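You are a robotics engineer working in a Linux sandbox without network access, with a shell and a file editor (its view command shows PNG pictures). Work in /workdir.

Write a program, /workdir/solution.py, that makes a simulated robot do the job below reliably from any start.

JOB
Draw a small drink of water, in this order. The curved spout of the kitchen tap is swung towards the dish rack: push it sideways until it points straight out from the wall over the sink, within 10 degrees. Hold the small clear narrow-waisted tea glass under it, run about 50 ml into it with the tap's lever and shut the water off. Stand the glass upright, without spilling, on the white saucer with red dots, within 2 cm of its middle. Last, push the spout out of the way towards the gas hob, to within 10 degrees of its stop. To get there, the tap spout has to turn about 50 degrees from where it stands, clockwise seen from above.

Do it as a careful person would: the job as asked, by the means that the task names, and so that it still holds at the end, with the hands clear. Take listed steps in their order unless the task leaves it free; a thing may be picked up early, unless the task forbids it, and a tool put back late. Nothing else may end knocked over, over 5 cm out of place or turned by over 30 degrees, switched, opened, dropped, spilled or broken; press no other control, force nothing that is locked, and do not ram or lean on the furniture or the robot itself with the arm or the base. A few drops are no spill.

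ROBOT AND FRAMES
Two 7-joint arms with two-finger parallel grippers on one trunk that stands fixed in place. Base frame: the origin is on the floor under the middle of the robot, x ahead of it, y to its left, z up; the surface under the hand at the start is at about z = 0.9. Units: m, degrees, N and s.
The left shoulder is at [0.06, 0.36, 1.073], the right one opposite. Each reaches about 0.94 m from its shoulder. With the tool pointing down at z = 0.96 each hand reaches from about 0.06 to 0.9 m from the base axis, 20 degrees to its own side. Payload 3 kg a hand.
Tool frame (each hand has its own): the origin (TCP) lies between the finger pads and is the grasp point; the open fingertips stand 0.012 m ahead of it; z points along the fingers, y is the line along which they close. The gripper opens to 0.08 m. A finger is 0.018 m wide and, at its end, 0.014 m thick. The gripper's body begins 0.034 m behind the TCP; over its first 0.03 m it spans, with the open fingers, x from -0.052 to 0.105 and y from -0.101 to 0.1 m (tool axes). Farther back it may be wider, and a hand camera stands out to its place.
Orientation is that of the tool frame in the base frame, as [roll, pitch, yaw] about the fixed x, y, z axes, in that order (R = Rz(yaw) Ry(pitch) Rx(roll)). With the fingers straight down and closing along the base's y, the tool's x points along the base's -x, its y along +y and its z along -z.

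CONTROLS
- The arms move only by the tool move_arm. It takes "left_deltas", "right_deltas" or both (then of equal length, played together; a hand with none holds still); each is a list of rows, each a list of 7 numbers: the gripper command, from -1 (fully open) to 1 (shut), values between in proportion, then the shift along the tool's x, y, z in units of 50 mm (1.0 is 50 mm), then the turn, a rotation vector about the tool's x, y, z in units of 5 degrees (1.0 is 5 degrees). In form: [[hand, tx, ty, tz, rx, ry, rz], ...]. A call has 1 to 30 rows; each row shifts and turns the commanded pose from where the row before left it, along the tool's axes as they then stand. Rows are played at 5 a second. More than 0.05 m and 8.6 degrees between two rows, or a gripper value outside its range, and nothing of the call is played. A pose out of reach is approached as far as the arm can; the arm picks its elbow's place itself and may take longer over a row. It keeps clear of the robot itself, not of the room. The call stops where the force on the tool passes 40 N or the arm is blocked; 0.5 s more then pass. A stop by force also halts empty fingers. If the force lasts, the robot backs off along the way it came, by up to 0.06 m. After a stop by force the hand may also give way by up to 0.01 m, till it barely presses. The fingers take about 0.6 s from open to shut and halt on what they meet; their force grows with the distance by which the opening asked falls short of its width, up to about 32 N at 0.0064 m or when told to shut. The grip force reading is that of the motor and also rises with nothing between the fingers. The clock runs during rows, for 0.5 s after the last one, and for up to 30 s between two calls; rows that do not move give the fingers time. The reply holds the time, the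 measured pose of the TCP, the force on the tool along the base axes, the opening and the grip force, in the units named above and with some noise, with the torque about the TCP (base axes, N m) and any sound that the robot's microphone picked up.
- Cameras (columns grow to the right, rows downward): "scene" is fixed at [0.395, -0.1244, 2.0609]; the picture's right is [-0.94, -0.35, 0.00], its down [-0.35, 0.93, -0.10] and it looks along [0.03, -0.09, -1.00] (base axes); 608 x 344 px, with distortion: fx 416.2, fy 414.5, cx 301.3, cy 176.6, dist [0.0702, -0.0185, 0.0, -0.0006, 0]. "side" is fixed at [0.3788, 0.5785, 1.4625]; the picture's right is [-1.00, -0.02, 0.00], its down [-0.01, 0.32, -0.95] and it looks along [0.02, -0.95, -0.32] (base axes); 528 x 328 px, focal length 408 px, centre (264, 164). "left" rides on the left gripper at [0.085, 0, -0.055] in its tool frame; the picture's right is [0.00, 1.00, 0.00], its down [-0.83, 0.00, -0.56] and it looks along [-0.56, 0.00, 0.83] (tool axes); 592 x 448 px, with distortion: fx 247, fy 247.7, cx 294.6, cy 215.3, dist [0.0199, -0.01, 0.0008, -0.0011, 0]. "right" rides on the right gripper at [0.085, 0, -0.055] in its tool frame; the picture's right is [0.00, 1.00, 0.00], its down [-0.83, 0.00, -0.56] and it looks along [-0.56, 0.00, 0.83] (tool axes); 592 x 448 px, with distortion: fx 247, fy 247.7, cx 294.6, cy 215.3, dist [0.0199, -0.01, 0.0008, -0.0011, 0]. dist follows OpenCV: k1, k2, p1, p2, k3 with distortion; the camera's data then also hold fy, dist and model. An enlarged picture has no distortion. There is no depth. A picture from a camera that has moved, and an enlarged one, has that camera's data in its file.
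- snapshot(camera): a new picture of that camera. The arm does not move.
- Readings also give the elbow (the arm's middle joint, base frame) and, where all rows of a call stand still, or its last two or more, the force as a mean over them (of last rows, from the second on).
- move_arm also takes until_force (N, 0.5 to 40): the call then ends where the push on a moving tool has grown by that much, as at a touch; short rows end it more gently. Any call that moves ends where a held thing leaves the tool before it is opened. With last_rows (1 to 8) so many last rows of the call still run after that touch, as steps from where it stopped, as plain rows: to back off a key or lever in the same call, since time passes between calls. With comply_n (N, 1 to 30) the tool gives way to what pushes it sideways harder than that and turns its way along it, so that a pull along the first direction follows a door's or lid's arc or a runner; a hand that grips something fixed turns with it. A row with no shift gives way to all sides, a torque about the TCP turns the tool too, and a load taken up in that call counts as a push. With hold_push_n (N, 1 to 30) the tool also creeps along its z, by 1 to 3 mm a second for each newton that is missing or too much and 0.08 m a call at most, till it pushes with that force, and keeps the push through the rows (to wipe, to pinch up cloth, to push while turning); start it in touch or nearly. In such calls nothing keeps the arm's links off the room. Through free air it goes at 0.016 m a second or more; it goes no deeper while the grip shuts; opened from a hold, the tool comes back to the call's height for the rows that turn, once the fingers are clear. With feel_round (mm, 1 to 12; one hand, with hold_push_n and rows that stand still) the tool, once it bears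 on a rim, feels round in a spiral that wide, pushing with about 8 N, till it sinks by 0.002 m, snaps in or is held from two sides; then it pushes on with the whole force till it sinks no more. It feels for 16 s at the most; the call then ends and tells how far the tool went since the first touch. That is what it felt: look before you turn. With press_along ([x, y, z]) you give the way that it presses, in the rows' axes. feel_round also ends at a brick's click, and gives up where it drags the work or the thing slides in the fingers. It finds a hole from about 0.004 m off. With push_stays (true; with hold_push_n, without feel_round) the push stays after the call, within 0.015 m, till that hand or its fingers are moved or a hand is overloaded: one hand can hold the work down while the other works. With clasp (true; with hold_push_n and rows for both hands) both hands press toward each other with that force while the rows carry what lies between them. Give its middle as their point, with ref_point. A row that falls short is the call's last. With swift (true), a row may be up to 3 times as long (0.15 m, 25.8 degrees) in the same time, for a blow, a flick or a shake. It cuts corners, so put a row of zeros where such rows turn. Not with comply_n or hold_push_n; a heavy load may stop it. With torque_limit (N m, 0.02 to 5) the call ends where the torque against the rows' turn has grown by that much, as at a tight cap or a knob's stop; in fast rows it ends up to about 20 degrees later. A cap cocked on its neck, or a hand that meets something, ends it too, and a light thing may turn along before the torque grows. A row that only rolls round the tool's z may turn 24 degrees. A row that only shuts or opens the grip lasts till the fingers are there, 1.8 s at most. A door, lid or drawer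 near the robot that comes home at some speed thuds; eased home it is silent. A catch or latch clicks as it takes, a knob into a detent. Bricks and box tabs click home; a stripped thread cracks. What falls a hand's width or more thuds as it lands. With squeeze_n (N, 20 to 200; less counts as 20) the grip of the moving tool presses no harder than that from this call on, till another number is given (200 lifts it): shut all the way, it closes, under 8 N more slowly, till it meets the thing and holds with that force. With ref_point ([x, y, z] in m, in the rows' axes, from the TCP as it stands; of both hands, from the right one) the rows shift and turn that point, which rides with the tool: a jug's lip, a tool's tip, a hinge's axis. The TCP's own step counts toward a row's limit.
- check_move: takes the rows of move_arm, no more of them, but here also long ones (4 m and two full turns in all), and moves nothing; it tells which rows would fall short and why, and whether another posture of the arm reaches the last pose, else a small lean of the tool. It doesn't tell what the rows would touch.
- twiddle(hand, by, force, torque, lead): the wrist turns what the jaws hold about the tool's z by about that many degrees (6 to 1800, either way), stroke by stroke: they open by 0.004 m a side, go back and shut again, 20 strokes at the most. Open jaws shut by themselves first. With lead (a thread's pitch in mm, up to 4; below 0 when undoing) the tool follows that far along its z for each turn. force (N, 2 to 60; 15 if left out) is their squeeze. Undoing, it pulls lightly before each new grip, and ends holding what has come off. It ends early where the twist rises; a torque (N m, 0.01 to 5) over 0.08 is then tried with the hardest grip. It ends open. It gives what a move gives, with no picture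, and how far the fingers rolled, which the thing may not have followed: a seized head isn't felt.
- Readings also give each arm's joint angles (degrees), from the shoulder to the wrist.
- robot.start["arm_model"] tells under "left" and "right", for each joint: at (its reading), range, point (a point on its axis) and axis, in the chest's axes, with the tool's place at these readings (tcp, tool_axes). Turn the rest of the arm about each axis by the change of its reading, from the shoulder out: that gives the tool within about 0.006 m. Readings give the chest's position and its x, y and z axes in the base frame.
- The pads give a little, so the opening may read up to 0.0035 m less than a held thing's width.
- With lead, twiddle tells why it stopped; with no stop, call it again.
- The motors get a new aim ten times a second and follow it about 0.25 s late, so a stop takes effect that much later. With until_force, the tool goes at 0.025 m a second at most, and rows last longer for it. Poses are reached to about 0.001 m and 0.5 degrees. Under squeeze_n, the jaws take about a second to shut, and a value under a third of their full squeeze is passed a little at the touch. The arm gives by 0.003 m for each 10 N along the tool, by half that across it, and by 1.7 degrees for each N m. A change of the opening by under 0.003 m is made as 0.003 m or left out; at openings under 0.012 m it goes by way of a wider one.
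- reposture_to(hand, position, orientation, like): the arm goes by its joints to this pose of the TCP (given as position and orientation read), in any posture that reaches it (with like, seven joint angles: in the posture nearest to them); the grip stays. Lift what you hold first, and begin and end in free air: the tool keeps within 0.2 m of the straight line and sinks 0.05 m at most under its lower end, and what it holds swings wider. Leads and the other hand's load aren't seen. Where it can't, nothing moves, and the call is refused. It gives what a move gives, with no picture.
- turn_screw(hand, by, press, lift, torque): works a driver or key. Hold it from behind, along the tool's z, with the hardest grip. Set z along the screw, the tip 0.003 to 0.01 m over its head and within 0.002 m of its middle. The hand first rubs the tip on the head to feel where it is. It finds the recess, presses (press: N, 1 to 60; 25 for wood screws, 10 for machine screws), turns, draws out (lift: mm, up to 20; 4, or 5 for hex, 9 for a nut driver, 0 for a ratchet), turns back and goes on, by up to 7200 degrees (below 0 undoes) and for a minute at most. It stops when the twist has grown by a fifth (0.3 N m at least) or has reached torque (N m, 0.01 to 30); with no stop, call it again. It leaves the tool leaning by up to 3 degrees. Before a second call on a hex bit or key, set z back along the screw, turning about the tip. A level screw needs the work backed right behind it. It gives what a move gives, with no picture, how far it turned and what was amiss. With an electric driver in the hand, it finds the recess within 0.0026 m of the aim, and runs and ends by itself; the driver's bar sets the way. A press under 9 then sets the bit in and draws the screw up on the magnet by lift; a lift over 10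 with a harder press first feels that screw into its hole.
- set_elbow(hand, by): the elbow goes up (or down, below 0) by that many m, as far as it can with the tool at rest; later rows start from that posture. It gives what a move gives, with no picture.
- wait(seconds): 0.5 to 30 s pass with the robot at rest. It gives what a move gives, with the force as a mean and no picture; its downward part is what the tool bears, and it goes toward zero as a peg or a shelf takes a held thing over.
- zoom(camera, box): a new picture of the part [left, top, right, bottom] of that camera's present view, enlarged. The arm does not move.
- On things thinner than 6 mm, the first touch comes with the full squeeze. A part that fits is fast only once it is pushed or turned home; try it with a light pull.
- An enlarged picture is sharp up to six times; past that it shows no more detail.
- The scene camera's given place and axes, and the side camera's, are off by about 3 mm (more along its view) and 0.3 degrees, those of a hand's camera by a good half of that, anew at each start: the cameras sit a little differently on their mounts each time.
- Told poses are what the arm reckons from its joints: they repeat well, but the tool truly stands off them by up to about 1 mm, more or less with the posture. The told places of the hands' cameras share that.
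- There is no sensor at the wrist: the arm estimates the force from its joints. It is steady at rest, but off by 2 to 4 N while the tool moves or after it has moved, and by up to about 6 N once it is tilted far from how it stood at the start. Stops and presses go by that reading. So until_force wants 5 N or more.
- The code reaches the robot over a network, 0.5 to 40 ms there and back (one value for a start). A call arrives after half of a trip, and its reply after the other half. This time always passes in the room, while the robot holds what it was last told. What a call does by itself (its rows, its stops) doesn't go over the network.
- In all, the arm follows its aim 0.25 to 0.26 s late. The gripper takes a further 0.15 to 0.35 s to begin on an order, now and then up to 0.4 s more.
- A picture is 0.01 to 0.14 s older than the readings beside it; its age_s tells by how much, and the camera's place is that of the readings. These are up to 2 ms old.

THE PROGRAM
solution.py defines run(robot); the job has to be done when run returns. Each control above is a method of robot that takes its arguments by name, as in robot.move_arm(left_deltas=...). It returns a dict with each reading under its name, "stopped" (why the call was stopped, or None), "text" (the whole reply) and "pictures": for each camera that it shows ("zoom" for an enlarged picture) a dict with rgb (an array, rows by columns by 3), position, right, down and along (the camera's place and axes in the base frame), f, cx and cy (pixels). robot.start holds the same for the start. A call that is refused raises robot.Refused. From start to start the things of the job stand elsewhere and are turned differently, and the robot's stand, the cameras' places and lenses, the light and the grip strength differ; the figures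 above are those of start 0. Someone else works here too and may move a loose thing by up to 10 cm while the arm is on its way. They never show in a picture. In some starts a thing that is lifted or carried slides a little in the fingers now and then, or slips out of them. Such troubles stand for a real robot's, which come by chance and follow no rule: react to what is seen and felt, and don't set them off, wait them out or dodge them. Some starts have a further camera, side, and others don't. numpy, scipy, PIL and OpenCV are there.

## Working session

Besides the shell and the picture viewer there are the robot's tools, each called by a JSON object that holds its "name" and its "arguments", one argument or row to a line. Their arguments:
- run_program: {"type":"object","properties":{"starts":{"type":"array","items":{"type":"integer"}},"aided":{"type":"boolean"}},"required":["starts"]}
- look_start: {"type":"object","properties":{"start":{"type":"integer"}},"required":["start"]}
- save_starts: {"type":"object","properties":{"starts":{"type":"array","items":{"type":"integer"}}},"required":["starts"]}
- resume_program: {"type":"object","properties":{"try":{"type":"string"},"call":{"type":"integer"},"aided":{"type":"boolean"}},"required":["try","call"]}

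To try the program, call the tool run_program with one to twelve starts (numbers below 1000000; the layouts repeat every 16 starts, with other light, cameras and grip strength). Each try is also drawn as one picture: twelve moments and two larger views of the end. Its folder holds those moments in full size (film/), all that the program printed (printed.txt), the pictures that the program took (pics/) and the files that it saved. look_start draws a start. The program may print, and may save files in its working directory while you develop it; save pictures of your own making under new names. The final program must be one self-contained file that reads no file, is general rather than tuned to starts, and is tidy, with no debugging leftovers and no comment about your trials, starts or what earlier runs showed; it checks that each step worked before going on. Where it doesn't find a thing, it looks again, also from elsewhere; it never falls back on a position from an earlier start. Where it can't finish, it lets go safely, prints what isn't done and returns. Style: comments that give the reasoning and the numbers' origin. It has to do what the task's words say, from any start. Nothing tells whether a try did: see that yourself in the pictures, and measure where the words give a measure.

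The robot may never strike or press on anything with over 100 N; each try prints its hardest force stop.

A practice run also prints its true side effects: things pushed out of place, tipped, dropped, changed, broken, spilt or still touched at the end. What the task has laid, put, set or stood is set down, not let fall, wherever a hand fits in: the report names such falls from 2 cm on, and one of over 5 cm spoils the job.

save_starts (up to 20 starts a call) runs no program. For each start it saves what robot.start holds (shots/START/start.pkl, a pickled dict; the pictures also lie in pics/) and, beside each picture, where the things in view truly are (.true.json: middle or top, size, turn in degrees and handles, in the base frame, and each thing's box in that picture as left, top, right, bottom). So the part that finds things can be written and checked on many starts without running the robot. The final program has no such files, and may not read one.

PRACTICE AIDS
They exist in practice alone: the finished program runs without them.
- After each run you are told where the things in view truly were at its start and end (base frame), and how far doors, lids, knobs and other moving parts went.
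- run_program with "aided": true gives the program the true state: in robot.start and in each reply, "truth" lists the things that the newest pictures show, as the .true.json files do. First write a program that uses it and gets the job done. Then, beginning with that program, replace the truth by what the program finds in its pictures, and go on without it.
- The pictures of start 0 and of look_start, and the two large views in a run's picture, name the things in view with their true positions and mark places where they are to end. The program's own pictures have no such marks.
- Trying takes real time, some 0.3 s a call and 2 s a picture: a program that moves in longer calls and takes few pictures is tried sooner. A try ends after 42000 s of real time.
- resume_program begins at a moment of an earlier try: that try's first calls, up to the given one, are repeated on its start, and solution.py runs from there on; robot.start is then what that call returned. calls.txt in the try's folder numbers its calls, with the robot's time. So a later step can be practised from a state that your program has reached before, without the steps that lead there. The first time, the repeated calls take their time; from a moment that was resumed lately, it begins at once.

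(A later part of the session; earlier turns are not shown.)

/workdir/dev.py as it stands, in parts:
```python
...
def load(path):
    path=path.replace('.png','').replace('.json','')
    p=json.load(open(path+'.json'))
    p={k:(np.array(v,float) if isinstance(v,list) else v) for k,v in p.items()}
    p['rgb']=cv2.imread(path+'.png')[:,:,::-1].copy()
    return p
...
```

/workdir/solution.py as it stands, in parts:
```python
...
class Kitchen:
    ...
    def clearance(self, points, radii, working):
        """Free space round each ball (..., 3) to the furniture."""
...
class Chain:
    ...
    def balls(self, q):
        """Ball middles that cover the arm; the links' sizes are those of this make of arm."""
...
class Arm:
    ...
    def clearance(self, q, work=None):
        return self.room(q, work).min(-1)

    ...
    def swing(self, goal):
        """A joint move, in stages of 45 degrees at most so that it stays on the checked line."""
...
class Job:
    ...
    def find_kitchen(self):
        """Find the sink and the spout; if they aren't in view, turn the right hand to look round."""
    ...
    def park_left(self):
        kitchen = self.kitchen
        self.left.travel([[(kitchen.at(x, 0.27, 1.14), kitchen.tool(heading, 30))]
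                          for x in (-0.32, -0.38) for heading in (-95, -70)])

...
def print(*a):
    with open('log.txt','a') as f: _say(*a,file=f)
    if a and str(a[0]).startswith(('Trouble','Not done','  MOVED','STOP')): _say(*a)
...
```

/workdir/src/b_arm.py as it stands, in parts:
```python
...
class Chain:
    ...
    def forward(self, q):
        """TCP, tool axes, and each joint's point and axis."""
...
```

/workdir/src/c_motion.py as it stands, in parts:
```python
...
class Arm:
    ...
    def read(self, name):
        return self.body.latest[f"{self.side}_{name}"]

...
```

```bash
cd /workdir && cat src/d_sight.py; cat runmock.py
```

```text
# ---------------------------------------------------------------- seeing

def circle(count):
    """Unit vectors all round the level."""
    angles = np.arange(count) * 2 * np.pi / count
    return np.c_[np.cos(angles), np.sin(angles), np.zeros(count)]


class Picture:
    """A picture with its camera. The kitchen is mostly grey, so dividing by the median colour
    takes out the camera's brightness and colour cast."""

    def __init__(self, data):
        rgb = np.asarray(data["rgb"], np.float32) + 1
        self.rgb = rgb / np.median(rgb[::4, ::4], axis=(0, 1)).astype(np.float32)
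        self.grey = self.rgb.mean(2)
        self.place = np.array(data["position"], float)
        self.axes = np.array([data["right"], data["down"], data["along"]], float)
        self.lens = np.array([[data["f"], 0, data["cx"] - 0.5],
                              [0, data.get("fy") or data["f"], data["cy"] - 0.5], [0, 0, 1]])
        self.dist = np.zeros(5) if data.get("dist") is None else np.array(data["dist"], float)

    def project(self, points):
        """Pixels (..., 2) of points (..., 3); what is out of the lens's field gets -1."""
        x, y, z = np.moveaxis((points - self.place) @ self.axes.T, -1, 0)
        x, y = x / np.maximum(z, 1e-6), y / np.maximum(z, 1e-6)
        k1, k2, p1, p2, k3 = self.dist
        r2 = x * x + y * y
        scale = 1 + r2 * (k1 + r2 * (k2 + r2 * k3))
        bent = np.stack([x * scale + 2 * p1 * x * y + p2 * (r2 + 2 * x * x),
                         y * scale + 2 * p2 * x * y + p1 * (r2 + 2 * y * y)], -1)
        return np.where((r2 < 3.5)[..., None], bent * np.diag(self.lens)[:2] + self.lens[:2, 2], -1)

    def rays(self, pixels):
        flat = cv2.undistortPoints(np.array(pixels, float).reshape(-1, 1, 2), self.lens, self.dist)[:, 0]
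        rays = np.c_[flat, np.ones(len(flat))] @ self.axes
        return rays / np.linalg.norm(rays, axis=1, keepdims=True)

    def on_level(self, pixels, z):
        rays = self.rays(pixels)
        return self.place + rays * (z - self.place[2]) / np.minimum(rays[:, 2:], -1e-6)

    def sample(self, image, points, outside=0.0):
        """The values of an image of this picture's size at a grid of points (rows, columns, 3)."""
        return cv2.remap(image, self.project(points).astype(np.float32), None, cv2.INTER_LINEAR,
                         borderValue=(outside,) * 4)

    def tint(self, red, green, blue):
        """A weighted sum of the colours, as a share of the brightness (damped in the dark)."""
        return self.rgb @ np.float32([red, green, blue]) / (self.grey + 0.3)


def level_grid(middle, half, step, z):
    """Points of a level square; rows run along x and columns along y."""
    offsets = np.arange(-half, half + step / 2, step)
    x, y = np.meshgrid(middle[0] + offsets, middle[1] + offsets, indexing="ij")
    return np.dstack([x, y, np.full(x.shape, z)])


def ring_kernel(radius, step):
    """A soft ring that sums to one, and the outward directions on it."""
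    offsets = level_grid((0, 0), (round(radius / step) + 3) * step, step, 0)
    distance = np.linalg.norm(offsets, axis=2)
    ring = np.exp(-((distance - radius) / step) ** 2 / 2)
    return np.float32(ring / ring.sum()), np.float32(offsets / np.maximum(distance, step)[..., None])


def find_yaw(pictures):
    """The kitchen's yaw: most level lines in it (sill, hob, rack, counter) run along or across
    the wall. A level line's direction doesn't depend on its height."""
    angles, weights = [], []
    for picture in pictures:
        # The hand's own straight edges fill the picture's lowest 40%.
        top = np.uint8(np.clip(picture.grey[:int(0.6 * len(picture.grey))] * 110, 0, 255))
        lines = cv2.createLineSegmentDetector().detect(top)[0]
        if lines is not None:
            first, second = lines[:, 0, :2], lines[:, 0, 2:]
            normals = np.cross(picture.rays(first), picture.rays(second))
            angles += list(np.degrees(np.arctan2(normals[:, 1], normals[:, 0])))
            weights += list(np.minimum(np.linalg.norm(first - second, axis=1), 120) ** 2)
    if not angles:
        return None
    yaws = np.arange(-45, 45, 0.05)
    off = (np.array(angles) - yaws[:, None] + 45) % 90 - 45
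    return yaws[(np.exp(-(off / 0.7) ** 2 / 2) @ weights).argmax()]


def find_sink(pictures):
    """The middle of the round sink, whose wall is darker than the counter; None if unseen."""
    step = 0.004
    grid = level_grid((0.55, 0), 0.75, step, SINK_Z)
    ring, outward = ring_kernel(SINK_R, step)
    shades = [np.log(cv2.GaussianBlur(picture.grey, (0, 0), 0.8)) for picture in pictures]
    votes = 0
    for picture, shade in zip(pictures, shades):
        slope = np.nan_to_num(np.gradient(picture.sample(shade, grid, np.nan)))
        slope /= np.hypot(*slope) + 0.02  # a faint edge counts nearly as much as a strong one
        votes += sum(cv2.filter2D(slope[i], -1, ring * outward[..., i]) for i in (0, 1))
    middle = grid[np.unravel_index(votes.argmax(), votes.shape)]
    # Refine on the steepest brightening along 90 spokes.
    spokes, radii, edge = circle(90), SINK_R + np.arange(-0.012, 0.012, 0.0005), []
    for picture, shade in zip(pictures, shades):
        points = middle + radii[:, None] * spokes[:, None]
        rise = np.nan_to_num(np.gradient(picture.sample(shade, points, np.nan), axis=1))
        rise = cv2.blur(rise, (5, 1))
        edge += [row[r.argmax(), :2] for row, r in zip(points, rise) if r.max() > 0.005]
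    if len(edge) < 30:
        return None
    fit = least_squares(lambda c: np.linalg.norm(edge - c, axis=1) - SINK_R, middle[:2],
                        loss="cauchy", f_scale=0.001)
    return fit.x if (np.abs(fit.fun) < 0.003).sum() >= 30 else None


def find_spout(picture, kitchen):
    """The spout's angle: where the mint sleeve fills its outline best. None if unseen."""
    mint = np.float32((picture.tint(-1, 1, 0) > 0.1) & (picture.tint(-1, 0, 1) > 0)
                      & (picture.tint(0, 1, -1) > 0.03))
    angles = np.arange(-70, 80, 0.25)
    axis = np.array([[kitchen.on_spout(a, reach, z) for reach, z in np.linspace(*SLEEVE, 9)[1:-1]]
                     for a in angles])
    across = np.cross(axis - picture.place, (axis[:, -1] - axis[:, 0])[:, None])
    across /= np.linalg.norm(across, axis=2, keepdims=True)
    # The weight falls off to the sides, so that the best angle is the one that centres the sleeve.
    shares = np.linspace(-1.3, 1.3, 14)
    weights = np.cos(shares / 1.4 * np.pi / 2)
    filled = sum(w * picture.sample(mint, axis + s * SLEEVE_R * across).mean(1)
                 for s, w in zip(shares, weights)) / weights.sum()
    best = filled.max()
    return angles[filled > 0.9 * best].mean() if best > 0.5 else None


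def gold_lines(picture):
    """How much each pixel lies on a thin golden line; wide yellow or brown things drop out."""
    # Blue counts as grey, or else white dots on the blue cloth would stand out as golden.
    gold = np.maximum(np.minimum(picture.tint(0, 1, -1), picture.tint(0.7, 0, -0.7)), 0)
    width = int(picture.lens[0, 0] / 22) | 1  # the gilding's 2 mm at 0.045 m, its nearest
    return cv2.morphologyEx(cv2.GaussianBlur(gold, (0, 0), 0.6), cv2.MORPH_TOPHAT, np.ones((width, width)))


def find_rim(picture, near, within):
    """The middle of the glass's gilt rim on the level of a point near it. None if unseen."""
    step = 0.001
    grid = level_grid(near, within + RIM_R + 0.01, step, near[2])
    gold = np.clip(picture.sample(gold_lines(picture), grid) / 0.06, 0, 1)
    # A ring of gold with none just inside or outside it.
    on, inside, outside = (cv2.filter2D(gold, -1, ring_kernel(RIM_R + d, step)[0]) for d in (0, -0.007, 0.007))
    score = np.where(np.abs(grid - near).max(2) < within, on - (inside + outside) / 2, 0)
    best = np.unravel_index(score.argmax(), score.shape)
    find_rim.score = score[best]
    return grid[best] if score[best] > 0.22 else None  # seen from below, only its near half shows


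def fit_rim(picture, guesses):
    """The rim's middle and the glass's axis in space, from a close picture and some guesses at the
    middle: the rim's known size gives its distance, and its oval gives its tilt. None if unseen."""
    # The line's core, however strong it is there; the grain of a picture stays under 0.05.
    lines = gold_lines(picture)
    pixels = np.argwhere(lines > np.maximum(0.05, 0.6 * cv2.dilate(lines, np.ones((5, 5)))))[:, ::-1]
    if len(pixels) < 40:
        return None
    gold, ring = KDTree(pixels), RIM_R * circle(600)

    def lean(x):
        return Rotation.from_rotvec([*x[3:] / RIM_R, 0])

    def outline(x, guess):
        return picture.project(guess + x[:3] + lean(x).apply(ring))

    def misses(x, guess, close):
        """From the gold to the outline and back, which also holds when the rim is seen edge-on."""
        line = outline(x, guess)
        return np.r_[KDTree(line).query(close)[0], gold.query(line[::6])[0]]

    best, best_cover = None, 0.6  # the share of the outline that lies on gold
    for guess in guesses:
        x = np.zeros(5)
        pixels_per_m = picture.lens[0, 0] / ((guess - picture.place) @ picture.axes[2])
        for gate in np.array([0.012, 0.005, 0.002]) * pixels_per_m:
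            close = pixels[KDTree(outline(x, guess)).query(pixels)[0] < gate]
            if len(close) < 40:
                break
            x = least_squares(misses, x, args=(guess, close), loss="soft_l1", f_scale=gate / 4,
                              x_scale=0.002, ftol=1e-4, max_nfev=20).x
        else:
            cover = (gold.query(outline(x, guess))[0] < 2).mean()
            if cover > best_cover and np.linalg.norm(x[:3]) < 0.03 and lean(x).magnitude() < np.radians(35):
                best, best_cover = (guess + x[:3], lean(x).apply(UP)), cover
        if best_cover > 0.9:
            break
    fit_rim.score = best_cover
    return best


def find_saucer(picture, near, within):
    """The saucer's middle, from the ring of six red dots on it. None if unseen."""
    red = np.uint8(picture.tint(1, -1, 0) > 0.22)
    _, _, stats, pixels = cv2.connectedComponentsWithStats(red)
    if len(pixels) < 4:
        return None
    dots = picture.on_level(pixels[1:], DOTS_Z)
    # A dot is about 0.01 m across; the red jar and the spoons are far larger.
    sizes = np.sqrt(stats[1:, 4]) * ((dots - picture.place) @ picture.axes[2]) / picture.lens[0, 0]
    dots = dots[(sizes > 0.003) & (sizes < 0.016) & (np.abs(dots - near).max(1) < within + DOTS_R), :2]
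    best = []
    for first in dots:
        for second in dots[np.abs(np.linalg.norm(dots - first, axis=1) - DOTS_R) < 0.005]:
            # Two neighbours on a ring of six form an even triangle with its middle.
            middle = first + turn(UP, 60)[:2, :2] @ (second - first)
            ring = np.array([middle + turn(UP, a)[:2, :2] @ (first - middle) for a in range(0, 360, 60)])
            on_ring = dots[np.linalg.norm(dots[:, None] - ring, axis=2).min(1) < 0.006]
            if len(on_ring) > len(best):
                best, guess = on_ring, middle
    find_saucer.score = len(best)
    if len(best) < 4:
        return None
    fit = least_squares(lambda c: np.linalg.norm(best - c, axis=1) - DOTS_R, guess)
    find_saucer.r = np.linalg.norm(best - fit.x, axis=1).mean()
    return np.array([*fit.x, COUNTER_Z])


def unroll_glass(picture, rim, axis):
    """The near half of the glass's inner wall: a row for each of LEVELS, a column each 2 degrees."""
    foot = rim - RIM_H * axis
    side = np.cross(axis, picture.place - foot)
    side /= np.linalg.norm(side)
    angles = np.radians(np.arange(-50, 51, 2))[:, None]
    spokes = np.cos(angles) * np.cross(side, axis) + np.sin(angles) * side
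    radii = np.interp(LEVELS, GLASS_HEIGHTS, GLASS_RADII) - GLASS_WALL
    points = foot + LEVELS[:, None, None] * axis + radii[:, None, None] * spokes
    return picture.sample(cv2.GaussianBlur(picture.rgb, (0, 0), 0.7), points, 1.0)


def rising_level(before, after):
    """The water's level from two unrolled views while it rises; None if nothing stirs. Clear water
    hardly shows, but seen from below all that changes lies under the surface's near edge. The
    median round the wall leaves out the stream, drops and glints."""
    gain = np.median(after / before, axis=(0, 1))
    change = np.median(np.abs(after - gain * before).mean(2), axis=1)
    stirred = change > 3 * np.percentile(change, 15) + 0.015
    band = np.nonzero(stirred[2:] & stirred[1:-1] & stirred[:-2])[0]
    return LEVELS[band[-1] + 2] if len(band) else None


def millilitres(level):
    """What the glass holds up to a level."""
    heights = np.linspace(EMPTY_LEVEL, level, 50)
    radii = np.interp(heights, GLASS_HEIGHTS, GLASS_RADII) - GLASS_WALL
    return GAUGE * 1e6 * np.pi * np.mean(radii ** 2) * (level - EMPTY_LEVEL)
import sys,time,io,contextlib,traceback
import numpy as np
from mock import Mock
src=''.join(open('src/'+f).read() for f in('a_head.py','b_arm.py','d_sight.py','c_motion.py','e_job.py'))
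def trial(i,G=None,S=None,verbose=False):
    ns={}; exec(src,ns); m=Mock(i,ns); th=m.th; UP=ns['UP']
    W={'spout':50.,'rim':np.r_[th['tea glass']['centre'][:2],0.986],'saucer':np.r_[th['tea saucer']['centre'][:2],0.9]}
    T=np.array(th['tap spout']['pivot'][:2])
    if G is not None: W['rim'][:2]=T+G
    if S is not None: W['saucer'][:2]=T+S
    J=ns['Job']; jobs=[]; log=[]
    def fk(s): s.kitchen=s.body.kitchen=ns['Kitchen'](T,0); s.kitchen.spout_angle=50; jobs.append(s)
    J.find_kitchen=fk; ns['Body'].look=lambda s,a:type('P',(),{'place':np.zeros(3)})()
    def spout(p,k):
        if len(log) and log[-1][0]=='spoutpush': W['spout']=log[-1][1]
        return W['spout']
    play=ns['Arm'].play
    def pl(s,poses,**o):
        r=play(s,poses,**o); j=jobs[0]
        if s.side=='right' and abs(s.aim[0][2]-1.11)<1e-6 and abs(np.linalg.norm(s.aim[0][:2]-T)-0.171)<1e-4:
            d=T-s.aim[0][:2]; W['spout']=np.degrees(np.arctan2(d[1],d[0]))
        if j.holder: W['rim']=j.glass()[0]
        if s.opening==0 and 'comply_n' in o: m.w[s.side]=0.014; s.body.latest=m.reply()
        return r
    ns['Arm'].play=pl
    ns['find_spout']=lambda p,k:W['spout']
    ns['find_rim']=lambda p,n,w:W['rim']; ns['fit_rim']=lambda p,n:(W['rim'],UP); ns['find_saucer']=lambda p,n,w:W['saucer']
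    J.run_water=lambda s,*a:None; J.shut_water=lambda s,*a:None
    tv=ns['Arm'].travel; scores=[]
    def tr(s,ways,work='reach'):
        w=tv(s,ways,work); sc=s.rate(s.q[None],w,work)[0]; scores.append('%s%d:%d'%(s.side[0],[x is w for x in ways].index(True),sc*1000)); return w
    ns['Arm'].travel=tr
    db=ns['Arm'].draw_back
    def dbk(s): r=db(s); scores.append('%s-back%s'%(s.side[0],'' if r else '!')); return r
    ns['Arm'].draw_back=dbk
    t=time.time(); out=io.StringIO()
    try:
        with contextlib.redirect_stdout(out): ns['run'](m)
        res='ok'
    except Exception as e: res=repr(e)+str([f.name for f in traceback.extract_tb(e.__traceback__)][2:])
    txt=[l for l in out.getvalue().split('\n') if 'not done' in l.lower()]
    # least room to the big furniture (cupboards, wall, window, shelf) in joint moves and in rows
    F=ns['FURNITURE'][[1,2,3,4,16,17]]; low={}
    for h,kind,q in m.trace:
        c=m.c[h]; p=jobs[0].kitchen.local(c.balls(q[h][None])[0,:c.MOVING])
        d=np.linalg.norm(p[:,None]-np.clip(p[:,None],F[:,::2],F[:,1::2]),axis=2)-c.RADII[:c.MOVING,None]
        low[kind]=min(low.get(kind,(9,)),(int(d.min()*1000),h[0],int(d.min(0).argmin())))
    scores.append(str(list(low.items())))
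    print(i,G,S,res,txt or '','cpu %.1f'%(time.time()-t),'t %.0f'%m.t,'calls',m.n,' '.join(scores),flush=True)
    return m
if __name__=='__main__':
    for i in map(int,sys.argv[1:]): trial(i)
```

```bash
cd /workdir && ls runs/ | tail -5; ls runs/023*; d=$(ls -d runs/023*/* | tail -1); ls $d; head -c 1500 $d/calls.txt; cat mock.py
```

```text
023_start24
023_start25
023_start26
023_start27
023_start28
runs/023_start10:
calls.txt
film
film.png
log.txt
pics
printed.txt
sight.jsonl
solution.py

runs/023_start22:
calls.txt
film
film.png
log.txt
pics
printed.txt
sight.jsonl
solution.py

runs/023_start23:
calls.txt
film
film.png
log.txt
pics
printed.txt
sight.jsonl
solution.py

runs/023_start24:
calls.txt
film
film.png
log.txt
pics
printed.txt
sight.jsonl
solution.py

runs/023_start25:
calls.txt
film
film.png
log.txt
pics
printed.txt
sight.jsonl
solution.py

runs/023_start26:
calls.txt
film
film.png
log.txt
pics
printed.txt
sight.jsonl
solution.py

runs/023_start27:
calls.txt
film
film.png
log.txt
pics
printed.txt
sight.jsonl
solution.py

runs/023_start28:
calls.txt
film
film.png
log.txt
pics
printed.txt
solution.py
runs/023_start28/solution.py
import pickle,numpy as np,json,glob
from scipy.spatial.transform import Rotation
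class Mock:
    """kinematics only"""
    class Refused(Exception): pass
    def __init__(s,i,ns,truth=None):
        st=pickle.load(open(f'/workdir/shots/{i}/start.pkl','rb')); s.start=st; s.ns=ns
        th={}
        for f in glob.glob(f'/workdir/shots/{i}/pics/*.true.json'):
            for t in json.load(open(f))['things']: th[t['name']]=t
        s.th=th; st['truth']=list(th.values())
        s.c={h:ns['Chain'](st,h) for h in('left','right')}
        s.q={h:s.c[h].q0.copy() for h in s.c}; s.w={h:0.08 for h in s.c}; s.t=0; s.trace=[]; s.n=0
    def reply(s,stopped=None):
        s.n+=1
        r={'stopped':stopped,'text':'','t':round(s.t,1),'pictures':{}}
        for h in s.c:
            p,R=[x[0] for x in s.c[h].forward(s.q[h][None])[:2]]
            r[h+'_position']=p.round(4).tolist(); r[h+'_orientation']=Rotation.from_matrix(R).as_euler('xyz',degrees=True).round(1).tolist()
            r[h+'_joint angles']=np.degrees(s.q[h]).round(1).tolist(); r[h+'_grip_width']=s.w[h]; r[h+'_finger_force']=0; r[h+'_ft_force']=[0,0,0]; r[h+'_mean force']=[0,0,0]
        return r
    def move_arm(s,left_deltas=None,right_deltas=None,**k):
        for h,rows in(('left',left_deltas),('right',right_deltas)):
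            if not rows: continue
            assert len(rows)<=30
            c=s.c[h];q=s.q[h][None]; p,R=[x[0] for x in c.forward(q)[:2]]
            for r in rows:
                assert np.linalg.norm(r[1:4])<=1.0001 and np.linalg.norm(r[4:])*5<=8.6,r
                p2=p+R@np.array(r[1:4])*0.05; R2=R@Rotation.from_rotvec(np.radians(np.array(r[4:])*5)).as_matrix()
                for pose in s.ns['blend']((p,R),(p2,R2),[.33,.67,1,1,1]): q,e=c.step(q,*pose)
                p,R=p2,R2; s.q[h]=q[0]; s.trace.append((h,'row',dict(s.q)))
            s.w[h]=max(0.04 if rows[-1][0]>0.99 else 0,(1-rows[-1][0])*0.04); s.t+=0.2*len(rows)+.5
        return s.reply()
    def reposture_to(s,hand,position,orientation,like):
        a=s.q[hand]
        for u in np.linspace(0,1,8)[1:]:
            s.q[hand]=a+u*(np.radians(like)-a); s.trace.append((hand,'joint',dict(s.q)))
        s.t+=1.6; return s.reply()
    def wait(s,seconds): s.t+=seconds; return s.reply()head: cannot open 'runs/023_start28/solution.py/calls.txt' for reading: Not a directory
```

```bash
cd /workdir && head -c 1200 runs/023_start28/calls.txt; echo; head -30 runs/023_start28/log.txt | cut -c1-220; grep -h 'dq [0-9][0-9]' runs/0{1[5-9],2}*/log.txt | cut -c1-200
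```

```text
1 1.9 s reposture_to
2 3.5 s reposture_to
3 5.1 s reposture_to
4 6.7 s reposture_to
5 7.4 s move_arm
6 8.8 s move_arm
7 12.8 s reposture_to
8 14.8 s reposture_to
9 16.4 s reposture_to
10 18.1 s reposture_to
11 19.4 s reposture_to

== find_kitchen
   find_sink [ 0.613  -0.1316] 0.00
   find_yaw -0.25000000000254374 0.00
   find_spout (None, None) 0.00
   find_spout ((50.125), None) 0.00
== park_left
#1 1.9 repo l [0.4271, 0.041, 1.2997] F [0.5, 0.9, -3.3] w 0.0801 0.0 q [26, -14, 6, 102, 20, 89, 3] dq 0.3 ([0.538, -0.584, 0.943], 0)  
#2 3.5 repo l [0.4612, 0.0478, 1.2543] F [-0.2, 0.4, -1.8] w 0.0801 0.1 q [23, -16, 2, 116, 38, 76, -34] dq 0.6 ([0.538, -0.584, 0.943], 0)  
#3 5.1 repo l [0.5016, 0.0891, 1.2063] F [-0.6, 1.0, -3.2] w 0.0801 0.1 q [20, -18, -2, 129, 56, 62, -71] dq 1.3 ([0.538, -0.584, 0.943], 0)  
#4 6.7 repo l [0.5299, 0.1684, 1.1402] F [0.0, -0.2, -2.3] w 0.0801 0.1 q [16, -20, -5, 141, 74, 49, -107] dq 0.9 ([0.538, -0.584, 0.943], 0)  
#5 7.4 move l [0.53, 0.1668, 1.1401] F [-0.7, 0.4, -1.8] w 0.0801 0.0 q [16, -20, -5, 142, 74, 48, -108]  ([0.538, -0.584, 0.943], 0)  
== swing_spout
#6 8.8 move r [0.5098, -0.3992, 1.339] F [0.7, -0.8, 0.1] w 0.05 0.0 q [-2, -15, -2, 95, -1, 100, -4]  ([0.538, -0.584, 0.943], 0)  
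#7 12.8 repo r [0.3719, -0.4209, 1.3964] F [2.2, -1.8, -1.0] w 0.05 0.0 q [-16, -46, 8, 116, -10, 90, -15] dq 1.0 ([0.538, -0.584, 0.943], 0)  
#8 14.8 repo r [0.2605, -0.414, 1.3886] F [2.3, -1.0, 0.7] w 0.05 0.0 q [22, -64, 7, 133, -49, 106, 5] dq 53.0 ([0.538, -0.584, 0.943], 0)  
#9 16.4 repo r [0.4709, -0.267, 1.2285] F [1.5, -1.4, 0.9] w 0.05 0.0 q [-11, -31, 35, 129, -31, 78, -15] dq 0.5 ([0.538, -0.584, 0.943], 0)  
#10 18.1 repo r [0.5928, -0.2082, 1.0355] F [0.8, -2.0, -0.3] w 0.05 0.1 q [-39, 2, 57, 124, -11, 50, -35] dq 5.9 ([0.538, -0.584, 0.943], 0)  
#11 19.4 repo r [0.6367, -0.1984, 1.0331] F [1.5, -1.4, -0.2] w 0.05 0.0 q [-56, 15, 72, 123, -4, 38, -43] dq 22.1 ([0.538, -0.584, 0.943], 0) stopped (right hand): the force on the tool passed its limit at 139 N (the re
STOP #11 stopped (right hand): the force on the tool passed its limit at 139 N (the readings are from after the stop); the commanded pose is now the measured one []
Not done: swing the spout over the sink; fill the glass and stand it on the saucer; push the spout towards the hob. Reason: the right arm was stopped (stopped (right hand): the force on the tool passed its limit at 139 N
#53 81.6 repo r [0.4574, -0.3077, 1.1994] F [-1.0, 0.6, -1.6] w 0.0398 0.1 q [57, -70, -50, 152, -23, 45, -26] dq 11.5 ([0.566, -0.154, 0.979], 1)  
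#54 84.7 repo r [0.4591, -0.3611, 1.3132] F [1.0, 3.0, -2.1] w 0.0398 0.1 q [7, -50, -22, 149, 78, 55, -62] dq 111.5 ([0.566, -0.153, 0.979], 1)  
#89 119.9 repo r [0.4593, -0.3612, 1.3132] F [-0.1, 2.2, -2.4] w 0.0398 0.0 q [7, -50, -21, 150, 78, 54, -62] dq 111.6 ([0.566, -0.153, 0.979], 1)  
#54 83.6 repo r [0.4125, -0.3553, 1.1914] F [-2.7, 3.5, 2.5] w 0.0396 0.1 q [35, -81, -48, 169, -23, 30, -1] dq 26.4 ([0.514, -0.203, 0.979], 3)  
#89 113.0 repo r [0.412, -0.3555, 1.1915] F [-1.1, 3.5, 1.3] w 0.0398 0.1 q [35, -81, -48, 169, -23, 30, -1] dq 26.5 ([0.515, -0.203, 0.979], 3)  
#8 13.2 repo r [0.4304, -0.5285, 1.2707] F [-9.0, 3.8, -4.8] w 0.0501 0.0 q [32, -55, -37, 130, -33, 76, -32] dq 14.4 ([0.29, -0.704, 0.943], 0) stopped (right hand): the force on the tool passed its 
#8 14.6 repo r [0.4454, -0.4367, 1.3573] F [-1.2, 0.8, -2.8] w 0.0501 0.1 q [-8, -46, 10, 135, -46, 63, 0] dq 49.8 ([0.426, -0.524, 0.943], 0)  
#54 81.8 repo r [0.4092, -0.3235, 1.2087] F [-0.1, 0.8, -3.2] w 0.04 0.0 q [40, -82, -48, 170, -23, 26, 4] dq 26.7 ([0.519, -0.154, 0.979], 1)  
#93 113.3 repo r [0.4092, -0.3234, 1.2089] F [0.9, 0.1, -3.0] w 0.0398 0.2 q [32, -76, -36, 170, 6, 24, -15] dq 55.6 ([0.519, -0.155, 0.979], 1)  
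#8 13.0 repo r [0.332, -0.5707, 1.2065] F [-2.3, 0.5, 1.0] w 0.05 0.0 q [-1, -71, -37, 155, -17, 56, -28] dq 30.7 ([0.475, -0.467, 0.943], 0)  
#8 14.8 repo r [0.2605, -0.414, 1.3886] F [2.3, -1.0, 0.7] w 0.05 0.0 q [22, -64, 7, 133, -49, 106, 5] dq 53.0 ([0.538, -0.584, 0.943], 0)  
#11 19.4 repo r [0.6367, -0.1984, 1.0331] F [1.5, -1.4, -0.2] w 0.05 0.0 q [-56, 15, 72, 123, -4, 38, -43] dq 22.1 ([0.538, -0.584, 0.943], 0) stopped (right hand): the force on the tool passed its ligrep: runs/01[5-9]*/log.txt: No such file or directory
```

```bash
cd /workdir && cat build.sh; cat > src/x_walk.py <<'EOF'

def run(robot):
    job = Job(robot); job.find_kitchen(); job.park_left()
    arm = job.right; rng = np.random.default_rng(int(job.kitchen.origin[0]*1e5))
    centre = np.radians([0,-60,0,140,0,70,-20]); out=[]
    for n in range(260):
        here = arm.q
        for k in range(200):
            q = here + 0.25*(centre-here) + rng.uniform(-.62,.62,7)
            q = np.clip(q, arm.chain.low+0.1, arm.chain.high-0.1)
            if np.abs(q-here).max()>np.radians(45): continue
            line = here+np.linspace(0,1,8)[1:,None]*(q-here)
            p = arm.chain.balls(line)[:,:arm.chain.MOVING]
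            if arm.clearance(line).min()>min(0.02,arm.clearance(here)-0.002) and job.kitchen.clearance(p,arm.chain.RADII[:arm.chain.MOVING],False)[-1].min()>0.06: break
        else: q=here+0.3*(centre-here)
        try: arm.swing(q); res='ok'
        except robot.Refused as e: res='refused '+str(e)[:150]
        except Failed as e: res='stopped'
        out.append(dict(here=here.tolist(),like=q.tolist(),got=arm.q.tolist(),res=res))
        if res=='stopped': break
    open('walk.json','w').write(_json.dumps(out))
EOF
ls src; ./build.sh x_walk.py; tail -3 solution.py; python3 - <<'EOF'
import json,glob
for i in range(16):
    for f in glob.glob(f'shots/{i}/pics/*.true.json'):
        t=[t for t in json.load(open(f))['things'] if t['name']=='tap spout']
        if t: print(i,t[0]['pivot'],end='; '); break
EOF
```

```text
#!/bin/bash
cd /workdir; cat src/a_head.py src/b_arm.py src/d_sight.py src/c_motion.py src/e_job.py > solution.py
if [ "$1" != final ]; then cat src/dbg.py $1 >> solution.py; fi
a_head.py
b_arm.py
c_motion.py
d_sight.py
dbg.py
e_job.py
x_walk.py
        r=f(p,*a); return r
    globals()[name]=g
for _n in ('find_rim','fit_rim','find_saucer','unroll_glass'): _rec(_n)
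0 [0.7, -0.1, 0.9]; 1 [0.7, -0.15, 0.9]; 2 [0.7, -0.1, 0.9]; 3 [0.8, -0.15, 0.9]; 4 [0.7, -0.15, 0.9]; 5 [0.75, -0.1, 0.9]; 6 [0.75, -0.1, 0.9]; 7 [0.75, -0.15, 0.9]; 8 [0.75, -0.2, 0.9]; 9 [0.7, -0.2, 0.9]; 10 [0.75, -0.15, 0.9]; 11 [0.7, -0.15, 0.9]; 12 [0.85, -0.1, 0.9]; 13 [0.8, -0.15, 0.9]; 14 [0.85, -0.1, 0.9]; 15 [0.7, -0.15, 0.9]; cat: x_walk.py: No such file or directory
```

```bash
cd /workdir && mv src/x_walk.py . && ./build.sh x_walk.py; tail -2 solution.py
```

```text
        if res=='stopped': break
    open('walk.json','w').write(_json.dumps(out))
```

{"name": "run_program", "arguments": {
  "starts": [12,14],
  "aided": true
}}

```text
start 12: the program ran to its end; ended at 450 s after 265 calls; force stops 0; side effects: none; picture: runs/024_start12/film.png
truly, at the start (base frame, m): tap spout middle [0.788, -0.174, 1.117], turned to 50.0 degrees (shut -35.0, open 50.0); tea glass middle [0.538, -0.584, 0.943], turned -141.0 degrees; tea saucer middle [0.492, -0.417, 0.908], turned -150.0 degrees; serving spoon middle [0.68, -0.521, 1.005], turned 119.0 degrees; serving spoon middle [0.723, -0.524, 1.009], turned 34.0 degrees; serving spoon middle [0.701, -0.556, 1.003], turned -82.0 degrees; glass wall cupboard door middle [0.628, -0.321, 1.754], turned to 0.0 degrees (shut 0.0, open 92.0); blue dish cloth middle [0.474, 0.217, 0.916], its own corners [[0.387, 0.247, 0.901], [0.435, 0.147, 0.902], [0.554, 0.129, 0.901], [0.514, 0.329, 0.924]], 51% lying open
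truly, at the end (base frame, m): tap spout middle [0.788, -0.174, 1.117], turned to 50.0 degrees (shut -35.0, open 50.0); tea glass middle [0.538, -0.584, 0.943], turned -141.0 degrees; tea saucer middle [0.492, -0.417, 0.908], turned -150.0 degrees; blue dish cloth middle [0.474, 0.217, 0.916], its own corners [[0.387, 0.247, 0.901], [0.435, 0.147, 0.902], [0.554, 0.129, 0.901], [0.514, 0.329, 0.924]], 51% lying open; hob spark button middle [0.455, 0.375, 0.964], slid to -0.0 (shut 0.0, open 0.003); front left hob knob middle [0.535, 0.375, 0.97], turned to 0.0 degrees (shut 0.0, open 160.0); back left hob knob middle [0.62, 0.375, 0.97], turned to 0.0 degrees (shut 0.0, open 160.0); plate wall cupboard door middle [0.107, -0.778, 1.755], turned to 0.0 degrees (shut 0.0, open 92.0); front right hob knob middle [0.705, 0.375, 0.97], turned to 0.0 degrees (shut 0.0, open 160.0); steel soup pot lid middle [0.555, 0.555, 1.089], turned -90.0 degrees; spice wall cupboard door middle [0.473, -0.778, 1.754], turned to 0.0 degrees (shut 0.0, open 92.0); silk posy in foam middle [0.84, 0.16, 1.026], turned -90.0 degrees; lace pot middle [0.84, 0.158, 0.963], turned -90.0 degrees; steel soup pot middle [0.555, 0.555, 1.027], turned -90.0 degrees; back right hob knob middle [0.79, 0.375, 0.97], turned to 0.0 degrees (shut 0.0, open 160.0); corner wall cupboard door middle [0.628, -0.612, 1.754], turned to 0.0 degrees (shut 0.0, open 92.0)
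truly, parts that move: tap spout turns from -35 (shut) to 50 (open) degrees: 50 at the start, 50 to 50 on the way, 50 at the end; glass wall cupboard door turns from 0 (shut) to 92 (open) degrees: 0 at the start, 0 to 0 on the way, 0 at the end; hob spark button slides from 0 (shut) to 3 (open) mm: -0 at the start, -0 to -0 on the way, -0 at the end; front left hob knob turns from 0 (shut) to 160 (open) degrees: 0 at the start, 0 to 0 on the way, 0 at the end; back left hob knob turns from 0 (shut) to 160 (open) degrees: 0 at the start, 0 to 0 on the way, 0 at the end; front right hob knob turns from 0 (shut) to 160 (open) degrees: 0 at the start, 0 to 0 on the way, 0 at the end; back right hob knob turns from 0 (shut) to 160 (open) degrees: 0 at the start, 0 to 0 on the way, 0 at the end; kitchen tap lever turns from 0 (shut) to 48 (open) degrees: -0 at the start, -0 to -0 on the way, -0 at the end

start 14: the program ran to its end; ended at 442 s after 265 calls; force stops 0; side effects: none; picture: runs/024_start14/film.png
truly, at the start (base frame, m): tap spout middle [0.788, -0.174, 1.117], turned to 50.0 degrees (shut -35.0, open 50.0); tea glass middle [0.426, -0.524, 0.943], turned -36.0 degrees; tea saucer middle [0.41, -0.278, 0.908], turned -141.0 degrees; serving spoon middle [0.68, -0.521, 1.005], turned 119.0 degrees; serving spoon middle [0.723, -0.524, 1.009], turned 34.0 degrees; serving spoon middle [0.701, -0.556, 1.003], turned -82.0 degrees; blue dish cloth middle [0.474, 0.217, 0.916], its own corners [[0.387, 0.247, 0.901], [0.435, 0.147, 0.902], [0.554, 0.129, 0.901], [0.514, 0.329, 0.924]], 51% lying open
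truly, at the end (base frame, m): tap spout middle [0.788, -0.174, 1.117], turned to 50.0 degrees (shut -35.0, open 50.0); tea glass middle [0.426, -0.524, 0.943], turned -36.0 degrees; tea saucer middle [0.41, -0.278, 0.908], turned -141.0 degrees; blue dish cloth middle [0.474, 0.217, 0.916], its own corners [[0.387, 0.247, 0.901], [0.435, 0.147, 0.902], [0.554, 0.129, 0.901], [0.514, 0.329, 0.924]], 51% lying open; hob spark button middle [0.455, 0.375, 0.964], slid to -0.0 (shut 0.0, open 0.003); front left hob knob middle [0.535, 0.375, 0.97], turned to 0.0 degrees (shut 0.0, open 160.0); back left hob knob middle [0.62, 0.375, 0.97], turned to 0.0 degrees (shut 0.0, open 160.0); front right hob knob middle [0.705, 0.375, 0.97], turned to 0.0 degrees (shut 0.0, open 160.0); steel soup pot lid middle [0.555, 0.555, 1.089], turned -90.0 degrees; silk posy in foam middle [0.84, 0.16, 1.026], turned -90.0 degrees; lace pot middle [0.84, 0.158, 0.963], turned -90.0 degrees; steel soup pot middle [0.555, 0.555, 1.027], turned -90.0 degrees; back right hob knob middle [0.79, 0.375, 0.97], turned to 0.0 degrees (shut 0.0, open 160.0)
truly, parts that move: tap spout turns from -35 (shut) to 50 (open) degrees: 50 at the start, 50 to 50 on the way, 50 at the end; hob spark button slides from 0 (shut) to 3 (open) mm: -0 at the start, -0 to -0 on the way, -0 at the end; front left hob knob turns from 0 (shut) to 160 (open) degrees: 0 at the start, 0 to 0 on the way, 0 at the end; back left hob knob turns from 0 (shut) to 160 (open) degrees: 0 at the start, 0 to 0 on the way, 0 at the end; front right hob knob turns from 0 (shut) to 160 (open) degrees: 0 at the start, 0 to 0 on the way, 0 at the end; back right hob knob turns from 0 (shut) to 160 (open) degrees: 0 at the start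, 0 to 0 on the way, 0 at the end; glass wall cupboard door turns from 0 (shut) to 92 (open) degrees: 0 at the start, 0 to 0 on the way, 0 at the end; plate wall cupboard door turns from 0 (shut) to 92 (open) degrees: 0 at the start, 0 to 0 on the way, 0 at the end
  MOVED mug [0.076, -0.932, 1.171] [0.301, -1.01, 1.184]
  MOVED mug [0.301, -1.01, 1.184] [0.074, -1.015, 1.191]
  MOVED mug [0.074, -1.015, 1.191] [0.301, -1.01, 1.184]
  MOVED mug [0.301, -1.01, 1.184] [0.076, -0.932, 1.171]
```

```bash
cd /workdir && cat > t50.py <<'EOF'
import json,pickle,numpy as np
np.set_printoptions(precision=3,suppress=True,linewidth=200)
ns={}; exec(''.join(open('src/'+f).read() for f in('a_head.py','b_arm.py')),ns)
c=ns['Chain'](pickle.load(open('shots/12/start.pkl','rb')),'right')
D=[]
import glob
for f in glob.glob('runs/02[4-9]*/walk.json'): D+=json.load(open(f))
like=np.array([d['like'] for d in D]); got=np.array([d['got'] for d in D]); here=np.array([d['here'] for d in D])
dev=np.degrees(np.abs(like-got).max(1)); ref=np.array([d['res']!='ok' for d in D])
print(len(D),(dev>6).sum(),ref.sum(),np.percentile(dev,[25,50,75]))
print({d['res'][:150] for d in D})
tcp,tool,pts,ax=c.forward(like); t2,_,p2,_=c.forward(got)
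if __name__=='__main__':
  for i in np.argsort(-dev)[:45]:
    print(round(dev[i]),D[i]['res'][:3],np.degrees(like[i]).round().astype(int),np.degrees(got[i]).round().astype(int),'el',pts[i,3],p2[i,3],'tcp',tcp[i])
EOF
python3 t50.py
```

```text
520 153 45 [ 0.614  1.532 16.772]
{'refused it found no way there; nothing moved', 'ok'}
241 ok [ -53  -72  -24  103 -133   -8   62] [ -86  -68  -10  114  108   14 -149] el [-0.134 -0.16   1.243] [ 0.025 -0.098  1.265] tcp [-0.08  -0.483  1.726]
124 ok [-30 -76   4 106  39 113   4] [ 94 -56   7 106 -38 113  83] el [-0.185 -0.211  1.231] [ 0.063 -0.575  1.319] tcp [ 0.132 -0.205  1.505]
122 ok [-10 -74  -2 114 -44  67  24] [-132  -64   -7  110   76   97  -47] el [-0.219 -0.316  1.238] [ 0.218 -0.167  1.284] tcp [ 0.123 -0.501  1.636]
121 ok [ 46 -93  24 168  60  48 -45] [  88  -58    3  142  164  -32 -166] el [-0.188 -0.565  1.131] [ 0.047 -0.585  1.309] tcp [ 0.107 -0.067  1.271]
112 ok [ 10 -89   4 149 -90  80  -3] [ -82  -76    5  124 -163  -32  108] el [-0.25  -0.411  1.162] [ 0.024 -0.077  1.232] tcp [ 0.174 -0.502  1.495]
109 ok [-17 -78  13 120 -15 109 -35] [ 92 -55   4 108 -39 157  46] el [-0.213 -0.257  1.22 ] [ 0.061 -0.573  1.32 ] tcp [ 0.141 -0.359  1.432]
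97 ok [-39 -90   7 141 -12  39  11] [ 58 -75  11 134 -91 109  54] el [-0.179 -0.152  1.153] [-0.104 -0.592  1.235] tcp [ 0.193 -0.411  1.547]
97 ok [ 23 -75  12 118  -7  36 -40] [120 -55  10 112 -99  98  -2] el [-0.208 -0.454  1.236] [ 0.154 -0.553  1.32 ] tcp [ 0.11  -0.209  1.687]
84 ok [ 40 -69  -3 112   8  93   1] [-44 -62  -5 105  55 130 -47] el [-0.14  -0.534  1.264] [-0.119 -0.197  1.293] tcp [ 0.168 -0.266  1.512]
84 ok [ 11 -87 -14  89  -8  55  52] [-45 -52 -49  84  76  84  15] el [-0.242 -0.437  1.171] [-0.138 -0.251  1.309] tcp [-0.155 -0.579  1.723]
81 ok [ 34 -90 -15 116  -2  52  34] [-42 -55 -30 109  79  96 -10] el [-0.188 -0.556  1.155] [-0.129 -0.243  1.313] tcp [ 0.119 -0.515  1.647]
81 ok [-18 -80  -9 127  -3  15 -54] [ -67  -72   -8  120   78   44 -104] el [-0.227 -0.283  1.209] [-0.059 -0.11   1.247] tcp [ 0.093 -0.477  1.7  ]
80 ok [-56 -86  10 111  31  86   3] [ 24 -60  22 110 -40  92  59] el [-0.1   -0.094  1.176] [-0.17  -0.426  1.296] tcp [ 0.201 -0.238  1.556]
79 ok [-23 -77  19 112  -2  59 -43] [ 56 -49  20 106 -74 100  -2] el [-0.198 -0.221  1.219] [-0.069 -0.5    1.339] tcp [ 0.192 -0.217  1.631]
78 ok [-25 -77 -20  89 -25  56 -32] [-77 -50 -38  87  52  67 -72] el [-0.215 -0.262  1.22 ] [-0.034 -0.178  1.328] tcp [-0.193 -0.539  1.724]
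72 ok [-80 -93  13 111 -19  85 -84] [ -8 -54  39 104 -75 135 -46] el [ 0.024 -0.041  1.135] [-0.15  -0.28   1.311] tcp [ 0.099 -0.284  1.573]
67 ok [ 16 -75   7  90 -35  87 -26] [  83  -48   36   86 -102  137   -9] el [-0.217 -0.426  1.234] [-0.014 -0.544  1.333] tcp [-0.004 -0.424  1.69 ]
66 ok [ -93  -93    1   87   76   -5 -105] [-159  -58  -53   94  134   54  -80] el [ 0.079 -0.04   1.138] [ 0.26  -0.212  1.284] tcp [-0.003  0.132  1.707]
66 ok [-18 -87 -19 165  52  20  18] [-84 -75   1 161  94  79   0] el [-0.244 -0.29   1.17 ] [ 0.029 -0.077  1.233] tcp [ 0.278 -0.552  1.362]
65 ok [ 31 -93  -1 100 -26  76 -28] [ 96 -66  42  95 -91 126  -3] el [-0.214 -0.527  1.138] [ 0.033 -0.63   1.255] tcp [-0.045 -0.529  1.641]
64 ok [ 27 -93  48 111 -74  77  -9] [  68  -29   68  114 -137  136  -22] el [-0.252 -0.451  1.11 ] [-0.06  -0.449  1.364] tcp [-0.256 -0.169  1.577]
62 ok [-63 -93 -13 129  48  75  11] [-124  -69  -26  125   87  127   -7] el [-0.104 -0.084  1.136] [ 0.181 -0.119  1.257] tcp [ 0.085 -0.362  1.56 ]
61 ok [ 31 -75  19  95 -20  15 -33] [ 65 -59  31  90 -81  40  -5] el [-0.198 -0.482  1.233] [-0.078 -0.554  1.297] tcp [-0.215 -0.253  1.805]
60 ok [ 26 -93   2 115 -14 100   8] [ 86 -78  25 110 -46 128  49] el [-0.229 -0.499  1.138] [ 0.004 -0.649  1.214] tcp [ 0.046 -0.412  1.493]
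57 ok [ 28 -68  18 128 -10  64 -38] [ 85 -57   4 123 -54  89  -5] el [-0.186 -0.461  1.264] [ 0.036 -0.578  1.315] tcp [ 0.212 -0.134  1.478]
56 ok [ -67  -92  -40  142   61   36 -102] [-122  -50  -32  140  100   93 -110] el [-0.112 -0.087  1.126] [ 0.125 -0.169  1.33 ] tcp [-0.162 -0.575  1.485]
53 ok [-24 -90 -26 127  45  39 -55] [-77 -59 -32 123  92  87 -71] el [-0.243 -0.264  1.149] [-0.034 -0.141  1.297] tcp [-0.01  -0.563  1.619]
53 ok [ -1 -93  34 139 -31  31  14] [ 49 -59  32 133 -84  76  41] el [-0.259 -0.308  1.124] [-0.126 -0.509  1.296] tcp [ 0.145 -0.085  1.523]
52 ok [-55 -93 -27 151  85  68  27] [-107  -69  -21  152  112  118   33] el [-0.155 -0.12   1.128] [ 0.108 -0.096  1.26 ] tcp [ 0.078 -0.467  1.515]
52 ok [ 11 -93 -43 157  53  53 -22] [-40 -56 -26 154  85 104 -38] el [-0.243 -0.474  1.118] [-0.132 -0.246  1.312] tcp [ 0.282 -0.471  1.378]
52 ok [  7 -81 -29 144  87  90 -77] [-45 -59 -17 146 117 136 -69] el [-0.234 -0.435  1.195] [-0.122 -0.214  1.302] tcp [ 0.156 -0.366  1.53 ]
51 ok [ 37 -66 -23 120 -40  47 -57] [ -1 -55 -11 122  11  39 -91] el [-0.126 -0.54   1.273] [-0.155 -0.373  1.319] tcp [ 0.384 -0.469  1.566]
46 ok [ 21 -68  12  90 -41  93  -2] [ 68 -52  27  86 -82 125  13] el [-0.19  -0.44   1.268] [-0.053 -0.536  1.325] tcp [ 0.059 -0.388  1.682]
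44 ref [ 43 -54  39 117  44  54 -55] [ 46 -10  19 152  18  86 -34] el [-0.136 -0.473  1.309] [ 0.055 -0.326  1.398] tcp [-0.098  0.093  1.442]
44 ref [ 59 -68  41 129  75  36 -79] [  84  -55   17  162  119   -5 -100] el [-0.128 -0.563  1.247] [ 0.015 -0.571  1.319] tcp [-0.226  0.001  1.455]
43 ref [  9 -69   6 124  -5  48   6] [ 52 -26  16 109  -5  48 -22] el [-0.204 -0.393  1.263] [ 0.002 -0.396  1.393] tcp [ 0.27  -0.279  1.593]
43 ref [ 34 -37  63 143 -19  62 -57] [ 20 -24  42 100 -32  60 -43] el [-0.114 -0.387  1.349] [-0.025 -0.332  1.388] tcp [0.108 0.05  1.073]
43 ref [-12 -83  64 154 -95  88 -28] [ 28 -52  38 142 -97 132 -35] el [-0.228 -0.224  1.146] [-0.149 -0.413  1.319] tcp [ 0.216 -0.131  1.417]
43 ok [-19 -79 -14 116 -11  65 -21] [-60 -68 -17 115  32  71 -52] el [-0.226 -0.28   1.21 ] [-0.094 -0.144  1.265] tcp [ 0.082 -0.54   1.594]
43 ref [-19 -53   6 126  64  93  -9] [ -4 -26   4 152  96  65 -52] el [-0.128 -0.286  1.33 ] [-0.003 -0.351  1.394] tcp [ 0.352 -0.212  1.434]
43 ok [-97 -69   2  91  19  56 -96] [-66 -66  10  91 -24  57 -72] el [ 0.096 -0.096  1.262] [-0.032 -0.12   1.275] tcp [ 0.121 -0.347  1.779]
43 ok [-36 -88 -39 121  23  76   8] [-78 -50 -44 115  62 108 -21] el [-0.225 -0.219  1.15 ] [-0.038 -0.173  1.323] tcp [-0.057 -0.586  1.496]
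42 ref [-12 -82  -4 151  29  87 -45] [ 30 -49 -32 120  19  93 -30] el [-0.237 -0.303  1.197] [-0.084 -0.495  1.333] tcp [ 0.255 -0.315  1.291]
42 ref [ 16 -70   2 139 -32  64  -4] [-18 -29  -1 150   1  34  21] el [-0.2   -0.432  1.258] [-0.016 -0.336  1.39 ] tcp [ 0.331 -0.346  1.418]
41 ok [-26 -93  24 136  54 137  11] [ 15 -75  25 141  42 107  37] el [-0.213 -0.189  1.131] [-0.225 -0.401  1.229] tcp [ 0.091 -0.091  1.237]
```

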